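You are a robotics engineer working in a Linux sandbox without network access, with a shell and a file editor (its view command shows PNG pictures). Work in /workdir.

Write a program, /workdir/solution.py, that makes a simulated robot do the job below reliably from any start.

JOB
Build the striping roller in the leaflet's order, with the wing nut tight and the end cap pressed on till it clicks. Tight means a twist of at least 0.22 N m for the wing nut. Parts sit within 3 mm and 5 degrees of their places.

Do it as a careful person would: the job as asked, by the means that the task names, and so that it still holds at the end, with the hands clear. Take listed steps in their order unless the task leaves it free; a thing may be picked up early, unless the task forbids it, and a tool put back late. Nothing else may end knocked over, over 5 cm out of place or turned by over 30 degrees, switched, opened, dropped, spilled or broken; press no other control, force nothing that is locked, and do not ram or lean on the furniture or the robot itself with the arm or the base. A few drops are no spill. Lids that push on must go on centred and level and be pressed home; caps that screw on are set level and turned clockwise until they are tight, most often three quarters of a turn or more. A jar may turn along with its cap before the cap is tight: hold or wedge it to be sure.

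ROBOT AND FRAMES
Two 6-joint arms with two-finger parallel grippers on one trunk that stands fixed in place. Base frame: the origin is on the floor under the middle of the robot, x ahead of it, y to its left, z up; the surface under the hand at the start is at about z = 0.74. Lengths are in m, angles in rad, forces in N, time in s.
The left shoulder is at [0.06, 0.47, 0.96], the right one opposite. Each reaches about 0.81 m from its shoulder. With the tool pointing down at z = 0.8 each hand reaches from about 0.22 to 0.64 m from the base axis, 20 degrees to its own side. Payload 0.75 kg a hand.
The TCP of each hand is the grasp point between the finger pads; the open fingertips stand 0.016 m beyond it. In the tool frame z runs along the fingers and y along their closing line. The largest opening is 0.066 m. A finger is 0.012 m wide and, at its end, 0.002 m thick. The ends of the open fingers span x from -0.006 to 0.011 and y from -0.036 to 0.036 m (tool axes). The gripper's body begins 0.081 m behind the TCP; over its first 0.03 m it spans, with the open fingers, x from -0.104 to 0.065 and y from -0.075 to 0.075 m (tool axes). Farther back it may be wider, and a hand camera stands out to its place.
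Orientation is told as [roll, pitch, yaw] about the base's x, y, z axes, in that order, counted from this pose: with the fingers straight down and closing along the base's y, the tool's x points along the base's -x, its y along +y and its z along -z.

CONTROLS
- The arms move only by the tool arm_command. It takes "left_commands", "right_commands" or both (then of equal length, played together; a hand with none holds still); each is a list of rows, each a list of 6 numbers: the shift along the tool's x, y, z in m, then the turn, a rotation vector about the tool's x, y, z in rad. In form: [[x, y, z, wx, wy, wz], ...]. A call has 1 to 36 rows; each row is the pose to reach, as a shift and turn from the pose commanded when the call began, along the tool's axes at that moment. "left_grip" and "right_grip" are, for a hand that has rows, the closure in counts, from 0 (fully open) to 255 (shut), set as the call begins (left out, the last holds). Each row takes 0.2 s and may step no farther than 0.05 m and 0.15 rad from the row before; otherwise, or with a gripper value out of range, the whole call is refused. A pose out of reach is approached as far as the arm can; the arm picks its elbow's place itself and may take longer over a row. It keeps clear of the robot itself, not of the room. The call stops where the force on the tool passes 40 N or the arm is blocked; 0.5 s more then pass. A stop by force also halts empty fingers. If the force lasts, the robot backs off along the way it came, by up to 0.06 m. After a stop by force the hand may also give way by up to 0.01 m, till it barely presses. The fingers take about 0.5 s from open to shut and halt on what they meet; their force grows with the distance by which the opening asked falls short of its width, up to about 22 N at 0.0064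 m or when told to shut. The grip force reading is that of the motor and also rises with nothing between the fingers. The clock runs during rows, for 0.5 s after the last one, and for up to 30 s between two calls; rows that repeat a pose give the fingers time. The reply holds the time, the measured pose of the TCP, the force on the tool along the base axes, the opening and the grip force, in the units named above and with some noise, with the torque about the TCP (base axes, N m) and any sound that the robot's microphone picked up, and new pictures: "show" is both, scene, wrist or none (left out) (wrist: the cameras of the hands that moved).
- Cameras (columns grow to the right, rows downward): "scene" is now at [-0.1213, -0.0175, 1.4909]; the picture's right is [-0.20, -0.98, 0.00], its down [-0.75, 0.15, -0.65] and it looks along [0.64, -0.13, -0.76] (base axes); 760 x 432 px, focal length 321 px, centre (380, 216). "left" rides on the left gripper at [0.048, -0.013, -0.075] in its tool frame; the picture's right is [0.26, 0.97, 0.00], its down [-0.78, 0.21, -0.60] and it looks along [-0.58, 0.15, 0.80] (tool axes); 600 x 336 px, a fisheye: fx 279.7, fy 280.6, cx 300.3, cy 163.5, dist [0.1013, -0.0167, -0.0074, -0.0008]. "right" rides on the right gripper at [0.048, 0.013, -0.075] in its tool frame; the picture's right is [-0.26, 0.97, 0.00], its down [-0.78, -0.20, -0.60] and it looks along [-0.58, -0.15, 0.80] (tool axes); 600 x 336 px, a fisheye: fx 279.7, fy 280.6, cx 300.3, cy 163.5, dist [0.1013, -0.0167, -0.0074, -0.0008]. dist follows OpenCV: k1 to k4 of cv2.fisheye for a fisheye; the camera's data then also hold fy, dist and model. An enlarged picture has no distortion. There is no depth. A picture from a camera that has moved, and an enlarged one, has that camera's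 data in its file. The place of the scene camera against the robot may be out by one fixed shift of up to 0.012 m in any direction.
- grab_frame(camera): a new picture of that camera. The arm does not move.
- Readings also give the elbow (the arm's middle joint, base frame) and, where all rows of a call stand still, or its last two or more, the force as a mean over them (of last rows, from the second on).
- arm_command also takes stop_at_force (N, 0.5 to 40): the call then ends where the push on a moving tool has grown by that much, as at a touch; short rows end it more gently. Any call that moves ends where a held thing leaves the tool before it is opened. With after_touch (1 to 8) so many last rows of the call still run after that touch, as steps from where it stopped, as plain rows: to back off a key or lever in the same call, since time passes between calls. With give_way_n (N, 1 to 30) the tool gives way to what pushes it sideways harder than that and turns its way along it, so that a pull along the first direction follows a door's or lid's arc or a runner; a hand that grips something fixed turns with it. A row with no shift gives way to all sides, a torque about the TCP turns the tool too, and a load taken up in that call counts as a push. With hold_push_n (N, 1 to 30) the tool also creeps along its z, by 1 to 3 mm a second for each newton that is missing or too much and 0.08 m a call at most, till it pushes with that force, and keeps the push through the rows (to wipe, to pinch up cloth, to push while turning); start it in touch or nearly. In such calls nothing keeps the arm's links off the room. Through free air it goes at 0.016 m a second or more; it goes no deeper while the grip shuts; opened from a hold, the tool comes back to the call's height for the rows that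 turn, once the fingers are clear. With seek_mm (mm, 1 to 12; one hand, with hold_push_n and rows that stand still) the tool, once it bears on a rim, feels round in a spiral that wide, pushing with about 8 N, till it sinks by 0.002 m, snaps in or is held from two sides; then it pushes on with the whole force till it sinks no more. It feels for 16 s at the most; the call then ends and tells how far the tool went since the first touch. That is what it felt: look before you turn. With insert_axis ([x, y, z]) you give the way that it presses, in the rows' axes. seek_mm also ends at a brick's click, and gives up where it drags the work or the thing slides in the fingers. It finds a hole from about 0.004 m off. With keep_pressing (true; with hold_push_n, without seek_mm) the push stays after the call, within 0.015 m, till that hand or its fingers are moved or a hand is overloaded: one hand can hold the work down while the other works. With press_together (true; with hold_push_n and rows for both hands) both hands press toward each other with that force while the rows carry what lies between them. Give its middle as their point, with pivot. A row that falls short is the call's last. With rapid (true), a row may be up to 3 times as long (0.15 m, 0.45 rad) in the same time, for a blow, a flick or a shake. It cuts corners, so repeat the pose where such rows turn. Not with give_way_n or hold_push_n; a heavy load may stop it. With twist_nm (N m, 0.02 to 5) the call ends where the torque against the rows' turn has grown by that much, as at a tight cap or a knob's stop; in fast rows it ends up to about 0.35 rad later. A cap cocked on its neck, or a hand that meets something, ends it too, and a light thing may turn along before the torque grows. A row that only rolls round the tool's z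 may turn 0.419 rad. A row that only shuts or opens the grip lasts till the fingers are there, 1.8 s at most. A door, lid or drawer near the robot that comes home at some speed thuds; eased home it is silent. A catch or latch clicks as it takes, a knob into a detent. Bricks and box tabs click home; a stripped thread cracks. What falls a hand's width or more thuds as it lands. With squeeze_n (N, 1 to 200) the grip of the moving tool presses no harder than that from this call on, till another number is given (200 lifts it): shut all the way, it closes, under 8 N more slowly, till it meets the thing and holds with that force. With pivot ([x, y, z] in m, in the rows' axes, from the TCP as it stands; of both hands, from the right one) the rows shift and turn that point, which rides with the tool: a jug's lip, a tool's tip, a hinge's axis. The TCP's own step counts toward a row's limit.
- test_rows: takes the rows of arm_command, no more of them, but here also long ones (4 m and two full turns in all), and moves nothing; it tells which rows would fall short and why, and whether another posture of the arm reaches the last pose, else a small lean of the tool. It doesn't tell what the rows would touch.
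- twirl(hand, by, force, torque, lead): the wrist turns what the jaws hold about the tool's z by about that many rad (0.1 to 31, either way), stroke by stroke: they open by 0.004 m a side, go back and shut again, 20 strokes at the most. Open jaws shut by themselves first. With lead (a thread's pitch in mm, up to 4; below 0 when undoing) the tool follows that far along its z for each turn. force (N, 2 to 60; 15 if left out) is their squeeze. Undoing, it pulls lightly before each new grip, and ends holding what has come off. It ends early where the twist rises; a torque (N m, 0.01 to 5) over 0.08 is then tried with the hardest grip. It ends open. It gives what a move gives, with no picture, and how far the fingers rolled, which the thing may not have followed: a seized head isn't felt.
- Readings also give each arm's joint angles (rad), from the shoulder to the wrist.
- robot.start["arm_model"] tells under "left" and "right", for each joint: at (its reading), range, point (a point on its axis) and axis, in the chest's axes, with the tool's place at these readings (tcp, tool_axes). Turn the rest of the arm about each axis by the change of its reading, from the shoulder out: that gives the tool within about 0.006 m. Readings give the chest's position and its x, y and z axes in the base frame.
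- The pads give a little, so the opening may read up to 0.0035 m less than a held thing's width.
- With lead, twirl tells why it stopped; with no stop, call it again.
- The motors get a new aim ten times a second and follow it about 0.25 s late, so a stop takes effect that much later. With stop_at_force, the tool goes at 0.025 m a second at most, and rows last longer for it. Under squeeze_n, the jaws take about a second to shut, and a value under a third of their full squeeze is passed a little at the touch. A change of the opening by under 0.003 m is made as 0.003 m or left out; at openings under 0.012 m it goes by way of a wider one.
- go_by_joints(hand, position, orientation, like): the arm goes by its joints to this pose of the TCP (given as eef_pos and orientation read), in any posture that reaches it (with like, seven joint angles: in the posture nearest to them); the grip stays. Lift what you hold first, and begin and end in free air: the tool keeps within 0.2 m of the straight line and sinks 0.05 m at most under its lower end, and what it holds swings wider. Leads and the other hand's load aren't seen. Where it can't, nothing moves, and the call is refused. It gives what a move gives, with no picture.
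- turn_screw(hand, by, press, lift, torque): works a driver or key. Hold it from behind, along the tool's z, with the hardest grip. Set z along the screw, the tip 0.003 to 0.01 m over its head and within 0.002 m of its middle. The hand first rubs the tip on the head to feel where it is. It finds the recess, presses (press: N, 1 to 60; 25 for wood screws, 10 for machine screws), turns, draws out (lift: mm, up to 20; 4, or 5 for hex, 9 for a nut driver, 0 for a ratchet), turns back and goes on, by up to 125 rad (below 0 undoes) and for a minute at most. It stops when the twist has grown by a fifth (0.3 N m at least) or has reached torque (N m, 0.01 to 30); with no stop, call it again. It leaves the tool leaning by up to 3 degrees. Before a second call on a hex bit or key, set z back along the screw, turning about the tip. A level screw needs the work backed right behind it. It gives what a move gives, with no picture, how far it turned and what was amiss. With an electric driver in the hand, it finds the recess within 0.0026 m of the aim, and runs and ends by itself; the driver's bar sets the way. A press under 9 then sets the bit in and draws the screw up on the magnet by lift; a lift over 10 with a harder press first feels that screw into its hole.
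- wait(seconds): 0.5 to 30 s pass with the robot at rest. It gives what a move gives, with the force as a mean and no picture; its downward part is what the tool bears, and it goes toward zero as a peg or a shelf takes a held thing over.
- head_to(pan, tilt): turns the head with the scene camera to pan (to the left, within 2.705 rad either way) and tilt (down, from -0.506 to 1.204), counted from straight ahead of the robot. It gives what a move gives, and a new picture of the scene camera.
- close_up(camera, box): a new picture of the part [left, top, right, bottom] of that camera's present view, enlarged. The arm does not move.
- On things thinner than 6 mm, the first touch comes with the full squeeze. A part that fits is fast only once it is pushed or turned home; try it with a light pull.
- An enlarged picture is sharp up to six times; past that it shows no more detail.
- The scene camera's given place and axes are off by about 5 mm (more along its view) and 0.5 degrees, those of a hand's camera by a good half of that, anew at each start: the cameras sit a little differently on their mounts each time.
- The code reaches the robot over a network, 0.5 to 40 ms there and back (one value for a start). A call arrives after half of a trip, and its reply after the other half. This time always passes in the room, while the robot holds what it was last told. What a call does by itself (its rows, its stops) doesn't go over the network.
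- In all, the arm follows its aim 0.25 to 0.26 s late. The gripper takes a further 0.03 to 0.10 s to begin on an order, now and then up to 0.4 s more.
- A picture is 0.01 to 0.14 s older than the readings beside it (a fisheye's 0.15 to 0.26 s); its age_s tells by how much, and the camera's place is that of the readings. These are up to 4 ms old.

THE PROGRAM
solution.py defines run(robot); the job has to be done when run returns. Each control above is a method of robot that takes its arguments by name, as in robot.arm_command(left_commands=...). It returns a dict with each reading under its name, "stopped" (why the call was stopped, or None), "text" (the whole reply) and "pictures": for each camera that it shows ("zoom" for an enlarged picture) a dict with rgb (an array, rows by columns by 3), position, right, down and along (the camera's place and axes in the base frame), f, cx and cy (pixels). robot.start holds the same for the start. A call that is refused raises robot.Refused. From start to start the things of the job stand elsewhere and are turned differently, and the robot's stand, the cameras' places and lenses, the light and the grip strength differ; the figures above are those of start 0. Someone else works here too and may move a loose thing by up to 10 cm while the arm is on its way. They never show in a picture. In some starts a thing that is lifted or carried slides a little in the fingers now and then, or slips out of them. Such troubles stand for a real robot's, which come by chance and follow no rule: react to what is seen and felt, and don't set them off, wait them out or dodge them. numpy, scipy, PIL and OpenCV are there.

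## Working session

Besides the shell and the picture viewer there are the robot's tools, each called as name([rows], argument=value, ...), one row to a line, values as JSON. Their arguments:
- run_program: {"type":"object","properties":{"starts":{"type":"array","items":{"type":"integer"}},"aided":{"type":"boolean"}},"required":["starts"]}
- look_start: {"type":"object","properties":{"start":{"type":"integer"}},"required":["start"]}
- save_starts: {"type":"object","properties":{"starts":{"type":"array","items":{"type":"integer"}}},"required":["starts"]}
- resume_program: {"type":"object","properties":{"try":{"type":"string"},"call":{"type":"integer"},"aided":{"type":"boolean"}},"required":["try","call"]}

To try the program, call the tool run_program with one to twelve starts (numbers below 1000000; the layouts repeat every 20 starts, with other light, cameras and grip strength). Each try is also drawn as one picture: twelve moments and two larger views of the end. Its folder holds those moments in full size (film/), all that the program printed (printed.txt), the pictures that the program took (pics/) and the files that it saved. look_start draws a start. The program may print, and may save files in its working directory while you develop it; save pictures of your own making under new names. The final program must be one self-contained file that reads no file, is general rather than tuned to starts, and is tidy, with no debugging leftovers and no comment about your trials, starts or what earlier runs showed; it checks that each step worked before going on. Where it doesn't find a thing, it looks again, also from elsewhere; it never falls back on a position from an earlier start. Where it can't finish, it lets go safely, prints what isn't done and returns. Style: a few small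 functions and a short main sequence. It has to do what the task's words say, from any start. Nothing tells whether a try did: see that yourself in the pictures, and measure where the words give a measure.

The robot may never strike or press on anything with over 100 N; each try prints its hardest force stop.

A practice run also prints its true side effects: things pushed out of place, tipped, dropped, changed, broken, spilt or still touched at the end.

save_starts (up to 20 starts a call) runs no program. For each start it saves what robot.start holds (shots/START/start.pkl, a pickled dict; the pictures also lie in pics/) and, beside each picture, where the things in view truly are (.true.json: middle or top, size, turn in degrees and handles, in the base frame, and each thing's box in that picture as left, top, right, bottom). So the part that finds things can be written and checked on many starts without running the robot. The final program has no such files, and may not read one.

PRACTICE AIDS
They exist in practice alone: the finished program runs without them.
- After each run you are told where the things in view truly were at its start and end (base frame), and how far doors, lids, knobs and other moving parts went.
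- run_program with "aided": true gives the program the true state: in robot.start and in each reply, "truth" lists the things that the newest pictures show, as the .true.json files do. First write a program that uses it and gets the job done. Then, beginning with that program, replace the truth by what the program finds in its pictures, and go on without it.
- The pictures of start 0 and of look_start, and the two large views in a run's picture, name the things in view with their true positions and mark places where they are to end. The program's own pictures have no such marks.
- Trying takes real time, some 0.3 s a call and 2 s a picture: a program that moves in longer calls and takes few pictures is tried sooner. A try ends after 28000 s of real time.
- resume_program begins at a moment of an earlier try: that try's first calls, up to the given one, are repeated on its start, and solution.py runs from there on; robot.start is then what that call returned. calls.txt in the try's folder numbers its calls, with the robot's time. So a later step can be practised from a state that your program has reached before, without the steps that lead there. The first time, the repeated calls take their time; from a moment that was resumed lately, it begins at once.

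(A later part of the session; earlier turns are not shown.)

```bash
cd /workdir; cat src/e_hand.py src/f_fetch.py
```

```text
# ----------------------------------------------------------------------------------------- hands

class Hand(Arm):
    """An arm with its camera. All places are as this arm's own readings and pictures give them."""

    def __init__(self, robot, side):
        super().__init__(robot, side)
        self.camera = robot.start["pictures"][side]
        self.mount = (self.camera["position"] - self.at) @ self.axes
        self.lens = np.array([self.camera[key] for key in ("right", "down", "along")]) @ self.axes
        self.corner = np.array([0.005, 0, 0.016])  # the middle between the fingers' lower corners, in tool axes
        self.home = self.shoulder + [0.36, -0.03 * np.sign(self.shoulder[1]), 0.04]
        self.axle = None  # the fit of the axle's tip
        self.load = None  # the fit of the held part, in tool axes
        self.post = None  # from where it watches the axle
        self.source = None  # where the held part was taken: place, tilt and roll

    @property
    def tip(self):
        return self.at + self.axes @ self.corner

    @property
    def held(self):
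        return Fit(self.load.score, self.at + self.axes @ self.load.at, self.axes @ self.load.axes)

    @property
    def threaded(self):
        """Whether the held part is on the axle."""
        x, y, z = (self.held.at - self.axle.at) @ self.axle.axes
        return self.clicked or z < -0.003 and np.hypot(x, y) < min(0.005, -0.6 * z)

    def hold(self, fit):
        self.load = Fit(fit.score, (fit.at - self.at) @ self.axes, self.axes.T @ fit.axes)

    def travel(self, at, tilt=TILT, roll=0, height=CARRY_Z):
        """Goes up to this height, over and down to this place."""
        attitude = (TILT, 0) if self.load is None else (self.tilt, self.roll)
        if self.at[2] < height - 0.015:
            self.line(np.r_[self.at[:2], height], *attitude, step=0.04)
        if at[2] < height:
            self.line(np.r_[at[:2], height], *attitude, step=0.045)
        self.line(at, tilt, roll, step=0.04)

    def park(self):
        if np.linalg.norm(self.goal - self.home) > 0.001:
            self.travel(self.home)

    def view(self, at, half):
        """An enlarged picture that shows at least half around this place."""
        x, y, z = sight = self.lens @ ((at - self.at) @ self.axes - self.mount)
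        camera, size = self.camera, np.array(self.camera["rgb"].shape[1::-1])
        angle = np.arctan2(np.hypot(x, y), z)
        angle *= np.polyval(np.r_[camera["dist"][::-1], 1], angle ** 2)
        middle = np.array([camera["cx"], camera["cy"]]) + camera["f"] * angle * unit(np.array([x, y]))
        reach = np.clip(camera["f"] * half / np.linalg.norm(sight), 50, size[1] / 2)
        middle = np.clip(middle, reach, size - reach)
        box = np.r_[middle - reach, middle + reach].tolist()
        return View(self.robot.close_up(camera=self.side, box=box)["pictures"]["zoom"])

    def find(self, name, guess, *searches, **options):
        """Looks for a part near this fit, in one search after the other; each has a reach and a lean in rad."""
        part, fits = PARTS[name], []
        for within, lean in searches:
            view = self.view(guess.at + 0.005 * UP, 1.3 * span_of(name) + within + 0.004)
            spins = (0,) if name != "wing nut" else range(-84, 85, 12) if lean > 0.06 else (-12, 0, 12)
            fit = view.locate(part.shape, guess.at, guess.axes, within, leans={-lean, 0, lean}, spins=spins, **options)
            fits.append(fit if within < 0.015 or view.coloured_as(part, fit) else fit._replace(score=0))
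            if fits[-1].score > 0.6:
                break
        return max(fits, key=score_of)

    def find_fingers(self):
        """Measures where the open fingers end, against the camera; tells whether they were seen."""
        view = self.view(self.tip, 0.05)
        steps = np.arange(-0.009, 0.0091, 0.001)
        places = self.tip + np.stack(np.meshgrid(steps, steps, steps), axis=-1).reshape(-1, 3) @ self.axes.T
        fit = view.best(FINGERS, places, [self.axes], stiffness=0.3)
        if fit.score > 0.55:
            self.corner = (fit.at - self.at) @ self.axes
        return fit.score > 0.55

    def in_fingers(self, points):
        """Whether points, in the held part's axes, lie in one of the fingers."""
        x, y, z = np.moveaxis(self.load.at + points @ self.load.axes.T - self.corner, -1, 0)
        y = np.abs(y) - self.width / 2
        return (z < 0.0025) & (x < 0.002 - 0.09 * z) & (x > 0.38 * z - 0.012) & (y > -0.001) & (y < 0.005 - 0.65 * z)

    def attitude(self, direction, wanted):
        """The tilt and roll that turn a direction, which rides with the tool, to the wanted one."""
        spin, out = np.degrees(np.cross(direction, wanted)), self.outward(self.at)
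        return self.tilt - spin @ np.cross(UP, out), self.roll + spin @ out / np.sin(np.radians(self.tilt))

    def bring(self, point, target, attitude=None):
        """Brings a point that rides with the tool to the target."""
        tilt, roll = attitude or (self.tilt, self.roll)
        self.line(target - aim(self.azimuth(target), tilt, roll) @ ((point - self.at) @ self.axes), tilt, roll)

    def grips(self, name):
        return -0.004 < self.width - 2 * PARTS[name].radius < 0.002


def first_look(hand, thing, tilt):
    """Hovers over a thing that the scene camera has named, and finds it with the hand's camera."""
    hand.travel(thing.at + 0.075 * UP - 0.085 * np.sin(np.radians(tilt)) * hand.outward(thing.at), tilt)
    fit = hand.find(thing.name, Fit(0, thing.at, np.eye(3)), (0.028, 0.07), (0.042, 0.07))
    if fit.score < 0.55 or fit.axes[2, 2] < 0.96:
        raise Hitch(f"the {thing.name} was not found", thing)
    return fit


def pick(hand, thing, tilt=TILT):
    """Takes a part, low on its sides; returns how far it lay from where the scene camera had it."""
    fit = first_look(hand, thing, tilt)
    shift, lean = np.clip(fit.at - thing.at, -0.022, 0.022), np.radians(tilt)
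    if tilt == STEEP:
        hand.line(hand.at, tilt, wrap(hand.azimuth(fit.at) - heading(fit.axes[:, 0])), grip=110)
    lift = max(0.003 if tilt == STEEP else 0.0015, thing.height / 2 - 0.005, 0.004 * (thing.name == "end cap"))

    def grasp():
        return fit.at + lift * fit.axes[:, 2] + 0.005 * np.cos(2 * lean) * hand.axes[:, 0]

    for gap, *searches in ((0.035, (0.015, 0), (0.035, 0.05)), (0.014, (0.008, 0), (0.015, 0.05)), (0, (0.008, 0))):
        for _ in range(3):
            level = hand.attitude(hand.axes @ [-np.sin(lean), 0, -np.cos(lean)], fit.axes[:, 2])
            hand.bring(hand.tip, grasp() + gap * fit.axes[:, 2], level if gap and tilt != STEEP else None)
            before, closer = fit, hand.find(thing.name, fit, *searches)
            if closer.score > 0.55:
                fit = closer
            elif closer.score < (0.42 if gap else 0.3):
                raise Hitch(f"the {thing.name} is no longer seen where it was", thing)
            if np.linalg.norm(fit.at - before.at) < 0.012:
                break
    for _ in range(2):
        if np.abs(grasp() - hand.tip).max() > 0.0012:
            hand.nudge(0.7 * (grasp() - hand.tip))
    hand.grip(SHUT)
    hand.hold(fit._replace(at=fit.at + (hand.tip - fit.at) @ hand.axes[:, 1] * hand.axes[:, 1]))
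    hand.source, hand.clicked = (hand.at, hand.tilt, hand.roll), False
    if not hand.grips(thing.name):
        raise Hitch(f"the grip on the {thing.name} is wrong", thing)
    hand.line(hand.at + 0.05 * UP)
    check_load(hand, thing.name)
    return shift


def check_load(hand, name):
    """Looks how the part lies in the fingers."""
    fit = hand.find(name, hand.held, (0.004, 0.05), (0.012, 0.2))
    if fit.score < 0.5 or not hand.grips(name):
        raise Hitch(f"the {name} has slipped")
    hand.hold(fit)


def put(hand, at, tilt, roll, height=CARRY_Z):
    """Lowers the held part until the board bears it, near this place of the TCP, and lets go."""
    hand.travel(at + 0.02 * UP, tilt, roll, height)
    for _ in range(12):
        hand.nudge(-0.004 * UP)
        if hand.at[2] - hand.goal[2] > 0.004:
            break
    hand.line(hand.at)
    hand.grip(OPEN)
    hand.load = None
    hand.line(hand.at + 0.07 * UP)


def back_off(hand):
    """Rises and draws back from wherever the hand is, and knows its commanded pose again."""
    back = -hand.outward(hand.at)
    with suppress(Stop):
        hand.send([(hand.sent[0] + rise * UP + (rise - 0.015) * back, hand.sent[1]) for rise in (0.015, 0.03, 0.045)])
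    at = hand.at + 0.03 * (back + UP)
    hand.jump_to(np.r_[at[:2], np.clip(at[2], BOARD_Z + 0.1, CARRY_Z + 0.02)], hand.tilt)


def recover(hand):
    """Gets clear after a hitch. What is held goes back, unless it lies on the board or is on the axle."""
    if hand.load is None or hand.width < 0.002 or hand.at[2] < hand.source[0][2] + 0.006 or hand.threaded:
        hand.load = None
        hand.grip(OPEN)
    if np.linalg.norm(hand.at - hand.home) > 0.02:
        back_off(hand)
    if hand.load is not None:
        put(hand, *hand.source)
    hand.park()


# -------------------------------------------------------------------------------- fetching parts

class Bench:
    """The two hands and what is known of the work."""

    def __init__(self, robot):
        self.robot, self.head = robot, None
        self.left, self.right = self.hands = Hand(robot, "left"), Hand(robot, "right")
        self.frame = []  # its pieces, as the scene camera has them
        self.spots = []  # places that surely lie on the board
        self.misses = []  # things that the scene camera named and no hand found
        self.tips = []  # heights of the axle's tip, as the right hand has measured them
        self.bare = AXLE_LENGTH  # how much of the axle is still free

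    def views(self):
        """Pictures of the board with the hands out of the way, from one head pose after the other."""
        for hand in self.hands:
            hand.park()
        height, width = self.robot.start["pictures"]["scene"]["rgb"].shape[:2]
        for pose in HEAD_POSES:
            if pose != self.head:
                self.robot.head_to(pan=pose[0], tilt=pose[1])
                self.head = pose
            box = [0.25 * width, 0.25 * height, 0.75 * width, 0.75 * height]
            yield View(self.robot.close_up(camera="scene", box=box)["pictures"]["zoom"])


def room(hand, at, obstacles):
    """How far the fingers and the leaning gripper stay from the obstacles when they grip here."""
    at, out = at[:2], hand.outward(at)[:2]
    jaw, gaps = 0.036 * np.array([-out[1], out[0]]), []
    for thing in obstacles:
        gaps.append(distance_to(thing.at[:2], at - jaw, at + jaw) - thing.radius - 0.008)
        if thing.height > 0.02:
            body = at - max(0, 0.115 - thing.height) * out, at - (0.09 + thing.height) * out
            gaps.append(distance_to(thing.at[:2], *body) - thing.radius - min(0.06, 0.03 + thing.height / 3))
    return min(gaps)


def free_spot(bench, obstacles, left_reach=0.64):
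    """A clear place on the board at which both hands can grip."""
    def merit(at):
        clear = min(np.linalg.norm(at - thing.at) - thing.radius - 0.025 for thing in obstacles)
        beyond = max(0, bench.left.distance(at) - left_reach, bench.right.distance(at) - 0.65)
        gaps = [room(hand, at, obstacles) for hand in bench.hands]
        return min(0.03, clear, *gaps) - 2 * beyond - 0.02 * abs(bench.right.distance(at) - 0.58)

    return max(bench.spots, key=merit)


def find_axle(hand, guess, stands):
    """Closes in on the axle's tip over these stands, each given as how far short of it and over it."""
    fit, within, leans = Fit(0, guess, np.eye(3)), 0.045, np.arange(-0.15, 0.16, 0.03)
    for short, over in stands:
        for aside in (0, 0.01, -0.01, 0.02):
            hand.post = fit.at - short * hand.outward(guess) + (over + aside) * UP
            hand.travel(hand.post, height=0)
            view = hand.view(fit.at - 0.02 * UP, within + 0.025)
            found, sure = view.locate_axle(fit.at, fit.axes, within, leans, 0.06)
            if found.score > (0.55 if sure else 0.7 if aside == 0.02 else 1):
                break
        else:
            raise Hitch("the axle was not found")
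        fit, within, leans = found, 0.02, (-0.03, 0, 0.03)
    hand.axle = fit


def prepare(bench):
    """Finds the frame and the board; then each hand finds its own fingers and the axle."""
    for hand in bench.hands:
        hand.jump_to(hand.home)
    for view in bench.views():
        bench.frame = find_frame(view)
        things = [thing for thing in find_parts(view, bench.frame) if thing.score > 0.66]
        if bench.frame and len(things) > 5:
            break
    else:
        raise Hitch("the frame and the parts were not found")
    hull = cv2.convexHull(np.float32([thing.at[:2] for thing in things + bench.frame[:1]]))
    bench.spots = [np.r_[at, BOARD_Z] for at in PLAN[::6, ::6].reshape(-1, 2)
                   if cv2.pointPolygonTest(hull, tuple(at), False) >= 0]
    spot = free_spot(bench, things + bench.frame)
    for hand, stands in zip(bench.hands, ([(0.15, 0.02), (0.15, 0.04)], [(0.14, 0.02), (0.07, 0.02), (0.02, 0.02)])):
        for reach in (0.52, 0.49, 0.55, 0.46):
            hand.travel(spot + (reach - hand.distance(spot)) * hand.outward(spot) + 0.125 * UP, tilt=0)
            if hand.find_fingers():
                break
        else:
            raise Hitch(f"the {hand.side} camera did not find its fingers")
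        hand.line(np.r_[hand.at[:2], CARRY_Z], TILT)
        find_axle(hand, bench.frame[0].at + AXLE_HEIGHT * UP, stands)
        hand.park()


def choose(bench, name, favoured):
    """The part of this name that is best to take, the hand for it, and what else stands on the board."""
    options = []
    for view in bench.views():
        things = find_parts(view, bench.frame)
        for thing in (thing for thing in things if thing.name == name):
            others = [other for other in things if other.score > 0.5 and not overlap(thing, other)] + bench.frame
            doubt = 8 * max(0, 0.72 - thing.score) + 4 * sum(overlap(thing, miss) for miss in bench.misses)
            for hand in bench.hands:
                reach = hand.distance(thing.at)
                effort = (hand is not favoured) + 1.5 * (reach > 0.69) + 1.5 * (room(hand, thing.at, others) < 0)
                if reach < 0.73:
                    options.append((doubt + effort + reach / 2, doubt, thing, hand, others))
        if any(option[1] < 1 for option in options):
            break
    if not options:
        raise Hitch(f"no {name} was seen within reach")
    return min(options, key=lambda option: option[0])[2:]


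def pass_on(bench, hand, thing, others, shift):
    """Sets the held part down where both hands reach it; from a steep grip, with the wings along the right arm."""
    spot, roll = free_spot(bench, others, 0.56 if thing.name == "wing nut" else 0.64), hand.roll
    if hand.tilt == STEEP:
        wings = heading(hand.held.axes[:, 0]) + hand.azimuth(spot) - hand.azimuth(hand.at)
        roll = wrap(roll + wings - bench.right.azimuth(spot) + 8)
    low = all(room(hand, at, bench.frame) > 0.01 for at in np.linspace(thing.at, spot, 12))
    at = spot + shift - aim(hand.azimuth(spot), hand.tilt, roll) @ hand.load.at
    put(hand, at, hand.tilt, roll, at[2] + 0.05 if low else CARRY_Z)


def fetch(bench, name):
    """Gets a part of this name into the right hand; the wing nut is first laid so that its hub can be gripped."""
    ready = name != "wing nut"
    for _ in range(4):
        thing, hand, others = choose(bench, name, bench.right if ready else bench.left)
        steep = name == "wing nut" and hand is bench.left and hand.distance(thing.at) < 0.575
        shift = pick(hand, thing, STEEP if steep else TILT)
        bench.misses.clear()
        if ready and hand is bench.right:
            return
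        pass_on(bench, hand, thing, others, shift)
        ready = ready or steep
    raise Hitch(f"the {name} did not get into the right hand's reach")
```

```bash
cd /workdir; cat src/g_mount.py src/h_nut.py src/i_run.py
```

```text
# -------------------------------------------------------------------------------- work at the axle

def watch(left, tilt=TILT, shown=0):
    """A view from the left hand's post that takes in the axle's top and this much more of it."""
    left.travel(left.post, tilt, height=0)
    return left.view(left.axle.at - shown / 2 * UP, 0.042 + 0.35 * shown)


def axle_in(view, axle, length, within):
    """The axle's tip within this of an earlier fit, and as far away; length is how much of it shows."""
    fit = view.locate(rod(length), axle.at, axle.axes, within, 0.002, stiffness=max(STIFF, 0.003 / length))
    at = view.eye + unit(fit.at - view.eye) * np.linalg.norm(axle.at - view.eye)
    return fit._replace(at=at) if fit.score > 0.55 else axle


def seen_by_right(right, name, bare):
    """The held part and, sideways, what shows of the axle under it; also gives that side."""
    def in_part(points):
        x, y, z = np.moveaxis((axle.at + points @ axle.axes.T - held.at) @ held.axes, -1, 0)
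        return (np.hypot(x, y) < part.radius + 0.001) & (z > -0.001) & (z < part.height + 0.001)

    part, axle = PARTS[name], right.axle
    view = right.view(right.held.at - 0.005 * UP, max(1.3 * span_of(name) + 0.008, 0.03))
    held = view.locate(part.shape, right.held.at, right.held.axes, 0.002)
    if held.score < 0.5 or not right.grips(name):
        check_load(right, name)
        held = right.held
    right.hold(held)
    shape = view.uncovered(rod(bare, with_tip=False), axle.at, axle.axes, in_part)
    if len(shape.points) >= 8:
        fit = view.locate(shape, axle.at, axle.axes, 0.005, 0.001, stiffness=STIFF if bare > 0.04 else 0.15)
        axle = fit if fit.score > 0.35 else axle
    side = unit(np.cross(axle.axes[:, 2], right.axle.at - view.eye))
    return held, axle._replace(at=right.axle.at + (axle.at - right.axle.at) @ side * side), side


def gauge(bench, name, backdrop):
    """By both hands' cameras: the way across to the axle, the gap over its tip, and the lean of the held part."""
    left, right = bench.hands
    held, axle, side = seen_by_right(right, name, bench.bare)
    up, way = axle.axes[:, 2], axle.at - held.at
    to_left = turn(np.cross(up, left.axle.axes[:, 2]))
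    view = left.view(left.axle.at, 0.042)
    axle2 = view.follow(backdrop, left.axle) if -way @ up > 0.002 else left.axle
    at, axes = axle2.at - to_left @ way, to_left @ held.axes
    shape = view.uncovered(PARTS[name].shape, at, axes, right.in_fingers)
    held2 = view.without(backdrop).locate(shape, at, axes, 0.006 if bench.tips else 0.012, 0.003, (-0.04, 0, 0.04))
    if held2.score < 0.3:
        raise Hitch(f"the {name} cannot be made out over the axle")
    side2 = unit(np.cross(axle2.axes[:, 2], axle2.at - view.eye))
    rise2, way2 = unit(np.cross(side2, axle2.at - view.eye)), axle2.at - held2.at
    way = np.linalg.solve([side, side2 @ to_left, rise2 @ to_left], [way @ side, way2 @ side2, way2 @ rise2])
    bench.tips.append((held.at + way)[2])
    stray = bench.tips[-1] - np.median(bench.tips[-5:])
    way -= (stray - np.clip(stray, -0.0015, 0.0015)) * up
    right.axle = axle._replace(at=held.at + way)
    leans = [(up - held.axes[:, 2]) @ side, (axle2.axes - held2.axes)[:, 2] @ side2, 0]
    return way - way @ up * up, -way @ up, np.linalg.solve([side, side2 @ to_left, up], leans)


def thread(bench, name):
    """Lines the held part up over the axle and lowers it, again and again until it is seen to be on."""
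    hand = bench.right
    hand.travel(hand.axle.at + 0.05 * UP, hand.tilt, hand.roll)
    check_load(hand, name)
    backdrop = watch(bench.left)
    bench.left.axle = axle_in(backdrop, bench.left.axle, min(bench.bare, 0.04), 0.007)
    hand.bring(hand.held.at, hand.axle.at + 0.014 * UP, hand.attitude(hand.held.axes[:, 2], hand.axle.axes[:, 2]))
    for _ in range(18):
        across, gap, lean = gauge(bench, name, backdrop)
        up = hand.axle.axes[:, 2]
        if hand.threaded:
            return
        if gap > 0.007 and np.linalg.norm(lean) > 0.025:
            hand.bring(hand.held.at, hand.held.at + across + (0.009 - gap) * up, hand.attitude(up, unit(up + lean)))
        else:
            hand.settle(hand.at + across + (0.0042 - gap) * up)
            if 0.0015 < gap < 0.008 and np.linalg.norm(across) < 0.003:
                hand.nudge(-0.012 * up, step=0.003, planar=True)
    raise Hitch(f"the {name} did not go onto the axle")


def start_nut(hand):
    """Gives the held nut a first turn and opens; so it will get tight where its wings can be gripped."""
    up, path = hand.axle.axes[:, 2], []
    hand.nudge(((hand.axle.at - hand.held.at) @ up - 0.0135) * up, step=0.004)
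    with suppress(Hitch):
        for spin in turn(-np.radians(np.arange(0, 37, 4))[:, None] * up):
            at = hand.held.at + spin @ (hand.at - hand.held.at)
            path.append(hand.linkage.inverse(at, spin @ hand.axes, (path or [hand.q])[-1], upright=False))
    hand.play(path)
    hand.grip(OPEN)
    hand.play(path[::-2] + path[:1])


def let_go(hand, name):
    """Slides the held part a little farther down the axle and lets it go."""
    if name == "wing nut":
        start_nut(hand)
    else:
        hand.nudge(-(0.005 if name == "end cap" else 0.01) * hand.axle.axes[:, 2], step=0.004)
        hand.grip(OPEN)
    hand.load = None
    hand.line(hand.at - 0.04 * hand.outward(hand.at) + 0.06 * UP)


def grip_again(hand, name, depth):
    """Grips a part that hangs on the axle with its foot this far under the tip."""
    hand.travel(hand.axle.at + 0.05 * UP)
    hand.bring(hand.tip, hand.axle.at + (PARTS[name].height / 2 - 0.004 - depth) * hand.axle.axes[:, 2])
    hand.grip(SHUT)


def depth_on_axle(bench, name):
    """How far under the tip a part of this name is seen, over those that were there before; None if it is not."""
    part, left, found = PARTS[name], bench.left, []
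    spins = range(0, 180, 10) if name == "wing nut" else (0,)
    for tilt, shown in [(TILT, min(bench.bare, 0.055)), (20, bench.bare)][:1 + (bench.bare > 0.06)]:
        view = watch(left, tilt, shown)
        axle = left.axle if tilt == TILT else axle_in(view, left.axle, bench.bare - part.height, 0.018)
        up = axle.axes[:, 2]
        side = unit(np.cross(up, axle.at - view.eye))
        places = np.array([axle.at - depth * up + aside * side for aside in np.arange(-0.005, 0.0051, 0.001)
                           for depth in np.arange(0, 0.012 if name == "end cap" else shown + 0.008, 0.001)])
        fit = view.best(part.shape, places, [axle.axes @ turn(np.radians(spin) * UP) for spin in spins], STIFF)
        found.append((fit.score, (axle.at - fit.at) @ up))
    score, depth = max(found)
    return depth if score > 0.47 else None


def mount(bench, name):
    """Puts one part on the axle, with new tries after a hitch, until it is seen to have slid down."""
    trouble, depth = f"the {name} is not seen in its place", None
    enough = 0 if name in ("wing nut", "end cap") else min(0.05, 0.85 * bench.bare)
    for _ in range(8):
        under_way = depth is not None
        try:
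            if under_way:
                grip_again(bench.right, name, depth)
            else:
                fetch(bench, name)
                under_way = True
                thread(bench, name)
            let_go(bench.right, name)
        except Hitch as hitch:
            trouble = hitch.args[0]
            bench.misses += hitch.args[1:]
            for hand in bench.hands:
                recover(hand)
        depth = depth_on_axle(bench, name) if under_way else None
        if depth is not None and depth > enough:
            bench.bare -= PARTS[name].height
            return
    raise Hitch(trouble)


def press_cap(hand):
    """Presses on the cap's top with the shut fingers, harder and harder, until it clicks."""
    up = hand.axle.axes[:, 2]
    for _ in range(3):
        if hand.clicked:
            return
        hand.travel(hand.axle.at + 0.05 * UP, hand.tilt, hand.roll)
        hand.bring(hand.tip, hand.axle.at + 0.018 * up)
        cap = hand.find("end cap", hand.axle._replace(at=hand.axle.at - 0.0075 * up), (0.006, 0), stiffness=STIFF)
        if cap.score < 0.5:
            raise Hitch("the end cap is not seen on the axle")
        top = cap.at + PARTS["end cap"].height * up
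        hand.grip(SHUT)
        hand.settle(hand.at + top + 0.004 * up - hand.tip)
        hand.nudge(-0.006 * up, step=0.003, planar=True)
        with suppress(Stop):
            for force in range(5, 61, 5):
                if not hand.clicked and (top - hand.tip) @ up < 0.008:
                    hand.push(-force * up)
        hand.line(hand.at + 0.03 * UP, planar=True)
        hand.grip(OPEN)
    if not hand.clicked:
        raise Hitch("the end cap did not click")


# ---------------------------------------------------------------------------------- the wing nut
# The hand cannot stand over the axle, so it turns the nut in strokes, swinging round it while it
# leans. Yaw and wings are angles from the arm's own direction, and a stroke lowers both.

LEAN, SWING = 50, 38  # the hand's tilt, and how far the arm can then yaw either way
TWIST = 0.3  # N m beyond the arm's own friction; 0.22 counts as tight


def axes_at(hand, at):
    up = hand.axle.axes[:, 2]
    side = unit(np.cross(up, hand.outward(at)))
    return np.c_[np.cross(side, up), side, up]


def stance(hand, at, yaw, q):
    """Joint angles that set the fingertips on both sides of this point of the axle."""
    axes = axes_at(hand, at) @ aim(yaw, LEAN)
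    return hand.linkage.inverse(at - axes @ hand.corner, axes, q, upright=False)


def sweep(hand, track, start, end, **options):
    """Swings from yaw to yaw, with the fingertips at the places that track gives for each."""
    path = [hand.q]
    for yaw in np.linspace(start, end, int(abs(end - start) / 8) + 2)[1:]:
        path.append(stance(hand, track(yaw), yaw, path[-1]))
    hand.play(path[1:], **options)


def see_nut(hand, at, within):
    """The place of the nut's foot, the angle of its wings, and its gap to the end disc."""
    axes, shape, disc = axes_at(hand, at), PARTS["wing nut"].shape, PARTS["end disc"]
    turns = [axes @ turn(np.radians(spin) * UP) for spin in range(0, 180, 5)]
    for least, within, layers in ((0.56, within, 3), (0.48, within + 0.004, 7)):
        view = hand.view(at + 0.004 * UP, 0.03 + within)
        places = view.lattice(at, within, within, layers)
        fits = sorted((view.search(shape, places, turns[i:i + 6], keep=1)[0] for i in range(0, 36, 6)), key=score_of)
        nut = max((view.refine(shape, fit, [STIFF, STIFF, FREE]) for fit in fits[-layers:]), key=score_of)
        if nut.score > least:
            up = nut.axes[:, 2]
            under = view.best(disc.shape, nut.at - np.arange(0.006, 0.02, 0.0005)[:, None] * up, [nut.axes], STIFF)
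            return nut.at, wrap(heading(nut.axes[:, 0] @ axes)), (nut.at - under.at) @ up - disc.height
    raise Hitch("the wing nut is not seen on the axle")


def yaw_to_grip(wings):
    """The yaw that starts the longest stroke, with the fingers either on the hub or on the wings' tips."""
    grips = ((wings, 15, 40), (wrap(wings + 90), 5, 12))
    return max(min(SWING, angle + ahead) for angle, ahead, behind in grips if angle - behind < SWING)


def learn_track(hand):
    """Where the nut's foot seems to be at each yaw, as the factors of a parabola."""
    up = hand.axle.axes[:, 2]
    hand.travel(hand.axle.at + 0.045 * UP, LEAN)
    hand.bring(hand.tip, hand.axle.at + 0.005 * up)
    middle = see_nut(hand, hand.axle.at - 0.022 * up, 0.01)[0]
    yaws, places = [0, -SWING, SWING], []
    for start, end in zip([0] + yaws, yaws):
        sweep(hand, lambda yaw: middle + 0.016 * up, start, end)
        places.append(see_nut(hand, middle, 0.012)[0])
    return np.polyfit(yaws, places, 2)


def turn_nut(hand):
    """Turns the nut stroke by stroke until it stands on the disc and has twice borne the twist."""
    up, curve, lift = hand.axle.axes[:, 2], learn_track(hand), 0.006

    def foot(yaw):
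        return np.array([yaw ** 2, yaw, 1]) @ curve

    def track(yaw):
        return foot(yaw) + lift * up

    yaw, goal, twists, firm, leeway = SWING, SWING, [], 0, 0.003
    for _ in range(75):
        sweep(hand, track, yaw, goal, grip=OPEN, pause=4 * (hand.width < 0.06))
        at, wings, gap = see_nut(hand, foot(goal), 0.004)
        curve[2] += (at - foot(goal)) * [0.3, 0.3, 1]
        low = 0.004 - (hand.tip - at) @ up
        yaw, goal, lift = goal, yaw_to_grip(wings), np.clip(lift + 0.5 * low, 0.002, 0.01)
        if not -8 < yaw - goal < 6 or abs(low) > leeway:
            leeway += 0.0007
            continue
        leeway = 0.003
        try:
            sweep(hand, track, yaw, -SWING, grip=SHUT, pause=4, twist_nm=TWIST + 0.2)
            twists.append(hand.torque @ up)
            tight = twists[-1] - np.percentile(twists + [0.15], 40) > TWIST
            yaw, goal = -SWING, yaw_to_grip(wrap(wings - SWING - yaw))
        except Stop as stop:
            hand.grip(OPEN)
            hand.send([(hand.sent[0] + 0.03 * UP, hand.sent[1])])
            hand.jump(stance(hand, foot(0) + 0.035 * up, 0, hand.q))
            yaw, tight = 0, "torque" in stop.args[0]
        firm += tight and gap < 0.0015
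        if firm == 2:
            return
    raise Hitch("the wing nut did not get tight")


def tighten(bench):
    bench.left.park()
    for last_try in (False, False, True):
        try:
            return turn_nut(bench.right)
        except Hitch:
            if last_try:
                raise
        finally:
            recover(bench.right)


# --------------------------------------------------------------------------------------- the job

def run(robot):
    bench, steps = Bench(robot), list(LEAFLET)
    try:
        prepare(bench)
        while steps:
            mount(bench, steps[0])
            if steps[0] == "wing nut":
                tighten(bench)
            if steps[0] == "end cap":
                press_cap(bench.right)
            steps.pop(0)
        print("The roller is built.")
    except Hitch as hitch:
        print(f"Not done: {', '.join(steps)}; {hitch.args[0]}.")
    for hand in bench.hands:
        try:
            recover(hand) if steps else hand.park()
        except Hitch:
            print(f"The {hand.side} hand could not be cleared.")
```

```bash
cd /workdir; cat dev/trace.py; cat /tmp/short.py; cat dev/fv.py; cat dev/nut.py; cat /tmp/v2.py; cat /tmp/ed.py; ls dev; ls runs/038_start18 | head -30
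```

```text
# ======================= development overlay (not part of the final program)
import pickle, functools, time, builtins, traceback
np.set_printoptions(precision=4, suppress=True, linewidth=200)
LIMIT = [2600]
OUT = open('log.txt', 'w'); FITS = []; RB = []
def say(*a): builtins.print(*a, file=OUT, flush=True)
NM = {'narrow ring': 'narrow foam ring', 'wide ring': 'wide foam ring'}
class Log:
    def __init__(s, robot):
        s.r = robot; s.start = robot.start; s.Refused = robot.Refused; s.log = []; s.last = dict(robot.start)
    def __getattr__(s, n):
        def f(**k):
            if s.last['clock'] > LIMIT[0]: raise TimeoutError('overlay limit')
            r = getattr(s.r, n)(**k)
            q = {a: b for a, b in r.items() if a != 'pictures'}
            q['pictures'] = {c: {a: b for a, b in p.items() if a != 'rgb'} for c, p in r.get('pictures', {}).items()}
            s.log.append((n, k, q, None)); s.last.update(r)
            if n in ('arm_command', 'go_by_joints'):
                t = [l for l in r['text'].split('\n') if not l.startswith(('left_', 'right_', 'chest', 'head', 'clock')) and 'joints allow' not in l]
                if t or r['stopped']: say('   >>', len(s.log), r['stopped'], t, r['right_contact_force'], r['right_wrist_torque'])
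            return r
        return f
def tr(name, near=None):
    T = [t for t in RB[0].last.get('truth', []) if t['name'] == NM.get(name, name)]
    if not T: return ''
    t = min(T, key=lambda t: np.linalg.norm(np.array(t['centre']) - (near if near is not None else [0.605, -0.039, 0.95]))); return t['centre'], t['tilt'], t['yaw']
def mm(v): return np.round(np.array(v) * 1000, 1).tolist()
def stamp(): return '#%d t%.0f' % (len(RB[0].log), RB[0].last['clock'])
def traced(name, show, owner=None):
    f = getattr(owner, name) if owner else globals()[name]
    def g(*a, **k):
        n = len(FITS)
        try: r = f(*a, **k)
        except Hitch as h:
            say(' ', stamp(), name, 'HITCH', h.args[0], 'fits', n, [round(float(x[2][0]), 2) for x in FITS[n:]][-6:]); raise
        say(' ', stamp(), name, 'f%d' % n, [round(float(x[2][0]), 2) for x in FITS[n:]][:8] if name not in ('pick', 'mount', 'thread') else '', *show(r, *a, **k)); return r
    setattr(owner, name, g) if owner else globals().__setitem__(name, g)
_init, _best = View.__init__, View.best
def init(s, p): _init(s, p); s.n = len(RB[0].log)
def best(s, shape, *a, **k):
    f = _best(s, shape, *a, **k); FITS.append((s.n, shape.edges((s.eye - f.at) @ f.axes)[0], tuple(f))); return f
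View.__init__, View.best = init, best
_refine = View.refine
def refine(s, shape, first, stiffness):
    f = _refine(s, shape, first, stiffness)
    if np.ndim(stiffness): FITS.append((s.n, shape.edges((s.eye - f.at) @ f.axes)[0], tuple(f)))
    return f
View.refine = refine
def B(h): o = h.outward(h.at); return np.array([o, np.cross(UP, o), UP])
traced('find_fingers', lambda r, h: (h.side, mm(h.corner)), Hand)
traced('find_axle', lambda r, h, g, s: (h.side, mm(B(h) @ (h.axle.at - g)), B(h) @ h.axle.axes[:, 2]))
traced('choose', lambda r, b, n, f: (n, r[1].side, r[0].at[:2], round(r[0].score, 2), 'room', mm(room(r[1], r[0].at, r[2])), len(r[2]) - len(b.frame)))
traced('free_spot', lambda r, b, o, *a: (r[:2], [mm(room(h, r, o)) for h in b.hands]))
traced('first_look', lambda r, h, t, tilt: (mm(r.at - t.at), r.axes[:, 2]))
traced('check_load', lambda r, h, n: (h.width, mm(B(h) @ (h.tip - h.held.at)), tr(n, h.at)))
traced('pick', lambda r, h, t, *a: ([round(float(x[2][0]), 2) for x in FITS[-7:]],))
traced('put', lambda r, h, at, *a: (mm(h.at - at - 0.07 * UP),))
traced('axle_in', lambda r, v, a, *b: (mm(r.at - a.at),))
traced('gauge', lambda r, b, n, bd: ('e', mm(B(b.right)[:2] @ r[0]), 'gap', mm(r[1]), 'lean', np.round(np.degrees(B(b.right)[:2] @ r[2]), 1).tolist(), tr(n)))
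traced('depth_on_axle', lambda r, b, n: (r and mm(r), mm(b.bare), tr(n)))
traced('start_nut', lambda r, h: (RB[0].last['right_contact_force'],))
traced('grip_again', lambda r, h, n, d: (h.width, RB[0].last['right_contact_force']))
traced('see_nut', lambda r, h, at, w: (mm(B(h) @ (r[0] - at)), 'tip', mm(B(h) @ (h.tip - r[0])), 'wings %.0f' % r[1], 'gap', mm(r[2]), tr('wing nut')))
traced('sweep', lambda r, h, t, a, b, *c, **k: ('%.0f -> %.0f' % (a, b), h.width, RB[0].last['right_contact_force'], RB[0].last['right_wrist_torque']))
traced('push', lambda r, h, f: (np.round(f), h.at, RB[0].last['right_contact_force']), Arm)
traced('recover', lambda r, h: (h.side,))
BENCH = []
def state(b):
    return {h.side: {k: v for k, v in h.__dict__.items() if k not in ('robot', 'camera', 'linkage')} for h in b.hands}, {k: v for k, v in b.__dict__.items() if k not in ('robot', 'left', 'right', 'hands')}
def plain(x):
    if isinstance(x, Fit): return ('Fit', *x)
    if isinstance(x, Thing): return ('Thing', *x)
    if isinstance(x, dict): return {k: plain(v) for k, v in x.items()}
    if isinstance(x, (list, tuple)): return type(x)(plain(v) for v in x)
    return x
POINTS = {}
def checkpoint(label, b):
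    POINTS[len(RB[0].log)] = label, pickle.dumps(plain(state(b))); say('POINT', label, stamp())
_mount, _tighten = mount, tighten
def mount(b, name): checkpoint(name, b); _mount(b, name)
def tighten(b): checkpoint('tighten', b); _tighten(b)
_run = run
def run(robot):
    rb = Log(robot); RB.append(rb)
    try: globals().get('main', _run)(rb)
    except Exception: say(traceback.format_exc()); builtins.print(traceback.format_exc()[-600:])
    finally:
        st = {a: b for a, b in rb.start.items() if a != 'pictures'}
        st['cameras'] = {c: {a: (b.shape if a == 'rgb' else b) for a, b in p.items()} for c, p in rb.start['pictures'].items()}
        pickle.dump((st, rb.log), open('log.pkl', 'wb')); pickle.dump(FITS, open('fits.pkl', 'wb')); pickle.dump(POINTS, open('points.pkl', 'wb'))
KEYS = {18: [0.3498, -0.043, 1.0311], 19: [0.2818, -0.0616, 1.0669], 20: [0.2759, -0.0847, 1.0948], 21: [0.2823, -0.0567, 1.079], 22: [0.2828, -0.0535, 1.0517], 23: [0.2853, -0.0415, 1.0658], 24: [0.3485, -0.0568, 1.0314], 25: [0.3441, -0.0769, 1.0313], 26: [0.2767, -0.0806, 1.0878], 27: [0.3496, -0.0469, 1.0308], 28: [0.3446, -0.0733, 1.0312], 29: [0.349, -0.0501, 1.0309]}
def main(rb):
    global LEAN, SWING, TWIST
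    s = min(KEYS, key=lambda s: np.linalg.norm(np.array(KEYS[s]) - rb.start['right_eef_pos']))
    LEAN, SWING, TWIST = [(50, 38, 0.3), (50, 38, 0.45), (50, 38, 0.7), (50, 38, 0.45), (50, 38, 0.3), (53, 42, 0.55)][s % 6]
    say('VARIANT', s, LEAN, SWING, TWIST); _run(rb)
class Enough(Exception): pass
SEATED = []; _see = see_nut; _tg = tighten
def see_nut(*a):
    r = _see(*a)
    if r[2] < 0.0003: SEATED.append(1)
    if len(SEATED) > 26: raise Enough
    return r
def tighten(b):
    try: _tg(b)
    except Enough: say('ENOUGH')
"""python3 dev/fv.py RUN 'sel' [size] [pad] : sheet of fits -> /tmp/sheet.png"""
import sys, pickle, glob, json, os, numpy as np, cv2
def load_lib():
    g = {}
    exec(''.join(open(f).read() for f in sorted(glob.glob('/workdir/src/*.py'))), g); return g
import functools
@functools.lru_cache(None)
def logs(run): return pickle.load(open(run + '/log.pkl', 'rb'))
@functools.lru_cache(None)
def index(run):
    st, log = logs(run)
    files = [f for f in sorted(glob.glob(run + '/pics/*.png'), key=lambda f: int(os.path.basename(f).split('_')[0])) if '/000_' not in f]
    calls = [(i + 1, p) for i, (n, k, r, t) in enumerate(log) for p in r['pictures'].values()]
    if len(files) != len(calls): print('pics', len(files), len(calls))
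    return {n: dict(p, file=f) for (n, p), f in zip(calls, files)}
def picture(run, n):
    p = dict(index(run)[n]); f = p['file']; p['position'] = np.array(p['position']); p['rgb'] = cv2.imread(f)[..., ::-1].copy(); return p
def pix(p, pts):
    d = (pts - p['position']) @ np.array([p['right'], p['down'], p['along']]).T
    return np.array([p['cx'], p['cy']]) + p['f'] * d[:, :2] / d[:, 2:]
def tile(p, pts, label, size, pad, dots=True):
    u = pix(p, pts); c = (u.max(0) + u.min(0)) / 2; h = np.ptp(u, axis=0).max() / 2 * pad; s = size / 2 / h
    im = cv2.warpAffine(p['rgb'], np.array([[s, 0, size / 2 - s * c[0]], [0, s, size / 2 - s * c[1]]]), (size, size), flags=cv2.INTER_AREA if s < 1 else cv2.INTER_LINEAR)
    if dots:
        for q in (u - c) * s + size / 2: cv2.circle(im, (int(q[0] * 4), int(q[1] * 4)), 3, (255, 0, 255), -1, cv2.LINE_AA, 2)
    cv2.putText(im, label, (3, 12), 0, 0.42, (0, 0, 0), 3); cv2.putText(im, label, (3, 12), 0, 0.42, (255, 255, 0), 1); return im
def sheet(tiles, cols, out='/tmp/sheet.png'):
    tiles = tiles + [0 * tiles[0]] * (-len(tiles) % cols)
    cv2.imwrite(out, np.vstack([np.hstack(tiles[i:i + cols]) for i in range(0, len(tiles), cols)])[..., ::-1])
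if __name__ == '__main__':
    run = sys.argv[1]; F = pickle.load(open(run + '/fits.pkl', 'rb')); sel = eval('np.r_[%s]' % sys.argv[2])
    size = int(sys.argv[3]) if len(sys.argv) > 3 else 230; pad = float(sys.argv[4]) if len(sys.argv) > 4 else 1.8
    T = [tile(picture(run, F[i][0]), F[i][2][1] + F[i][1] @ F[i][2][2].T, f'{i} #{F[i][0]} {F[i][2][0]:.2f}', size, pad) for i in sel if i < len(F)]
    sheet(T, min(len(T), 1400 // size))
import sys,re
for run in sys.argv[1:]:
    L=open('runs/'+run+'/log.txt').read().split('POINT tighten')[-1].split('\n'); rows=[]; cur=None; tot=0; prev=None
    for l in L:
        m=re.search(r'#(\d+) t(\d+) see_nut f\d+ .*tip (\[.*?\]) wings (\S+) gap (\S+) \(\[.*, (\S+)\], \S+ (\S+)\)',l)
        if m:
            y=float(m[7]); tot+=0 if prev is None else (prev-y+90)%360-90; 
            if prev is None: first=y
            prev=y; cur=(m[1],m[3],m[4],tot); continue
        m=re.search(r'sweep f\d+ \[\] (\S+) -> (\S+) (\S+) (\[.*?\]) (\[.*?\])',l)
        if m and float(m[3])<0.06: rows.append((cur,m[1],float(m[3])*1000,m[4],m[5]))
        m=re.search(r'>> \d+ (stopped.*?);.*\] (\[.*?\]) (\[.*?\])$',l)
        if m: rows.append((cur,m[1][-40:],0,m[2],m[3]))
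    print('==',run,'first yaw',first,'final',tot-2160,'n',len(rows))
    for r in [r for r in rows if r[0][3]>2160-140][:11]: print('  #%s tip%s w%s past %4.0f | from %s width %.1f %s %s'%(*r[0][:3],r[0][3]-2160,*r[1:]))
import sys; sys.path.insert(0,'/workdir/dev')
from fv import *
T=[]
for spec in sys.argv[3:]:
    run,sel=spec.split('='); run='runs/'+run
    F=pickle.load(open(run+'/fits.pkl','rb'))
    T+=[tile(picture(run,F[i][0]),F[i][2][1]+F[i][1]@F[i][2][2].T,f'{run.split("t")[-1]}: {i} {F[i][2][0]:.2f}',int(sys.argv[1]),float(sys.argv[2])) for i in eval('np.r_[%s]'%sel)]
sheet(T,min(len(T),1400//int(sys.argv[1])))
def sub(p,old,new,count=1):
    s=open(p).read(); assert old in s,(p,old); open(p,'w').write(s.replace(old,new,count))
def between(p,a,b,new):
    s=open(p).read(); i=s.index(a); j=s.index(b,i); open(p,'w').write(s[:i]+new+s[j:])
arm2.py
arm3.py
b.sh
base.py
e1.py
e10.py
e11.py
e12.py
e13.py
e14.py
e15.py
e2.py
e3.py
e4.py
e5.py
e6.py
e7.py
e8.py
e9.py
fits.py
fv.py
hand.py
jq.py
kin.py
lib.py
mkres.py
mont.py
nut.py
plot.py
res.py
strokes.py
t1.py
t2.py
trace.py
vis.py
calls.txt
film
film.png
fits.pkl
log.pkl
log.txt
pics
points.pkl
printed.txt
solution.py
```

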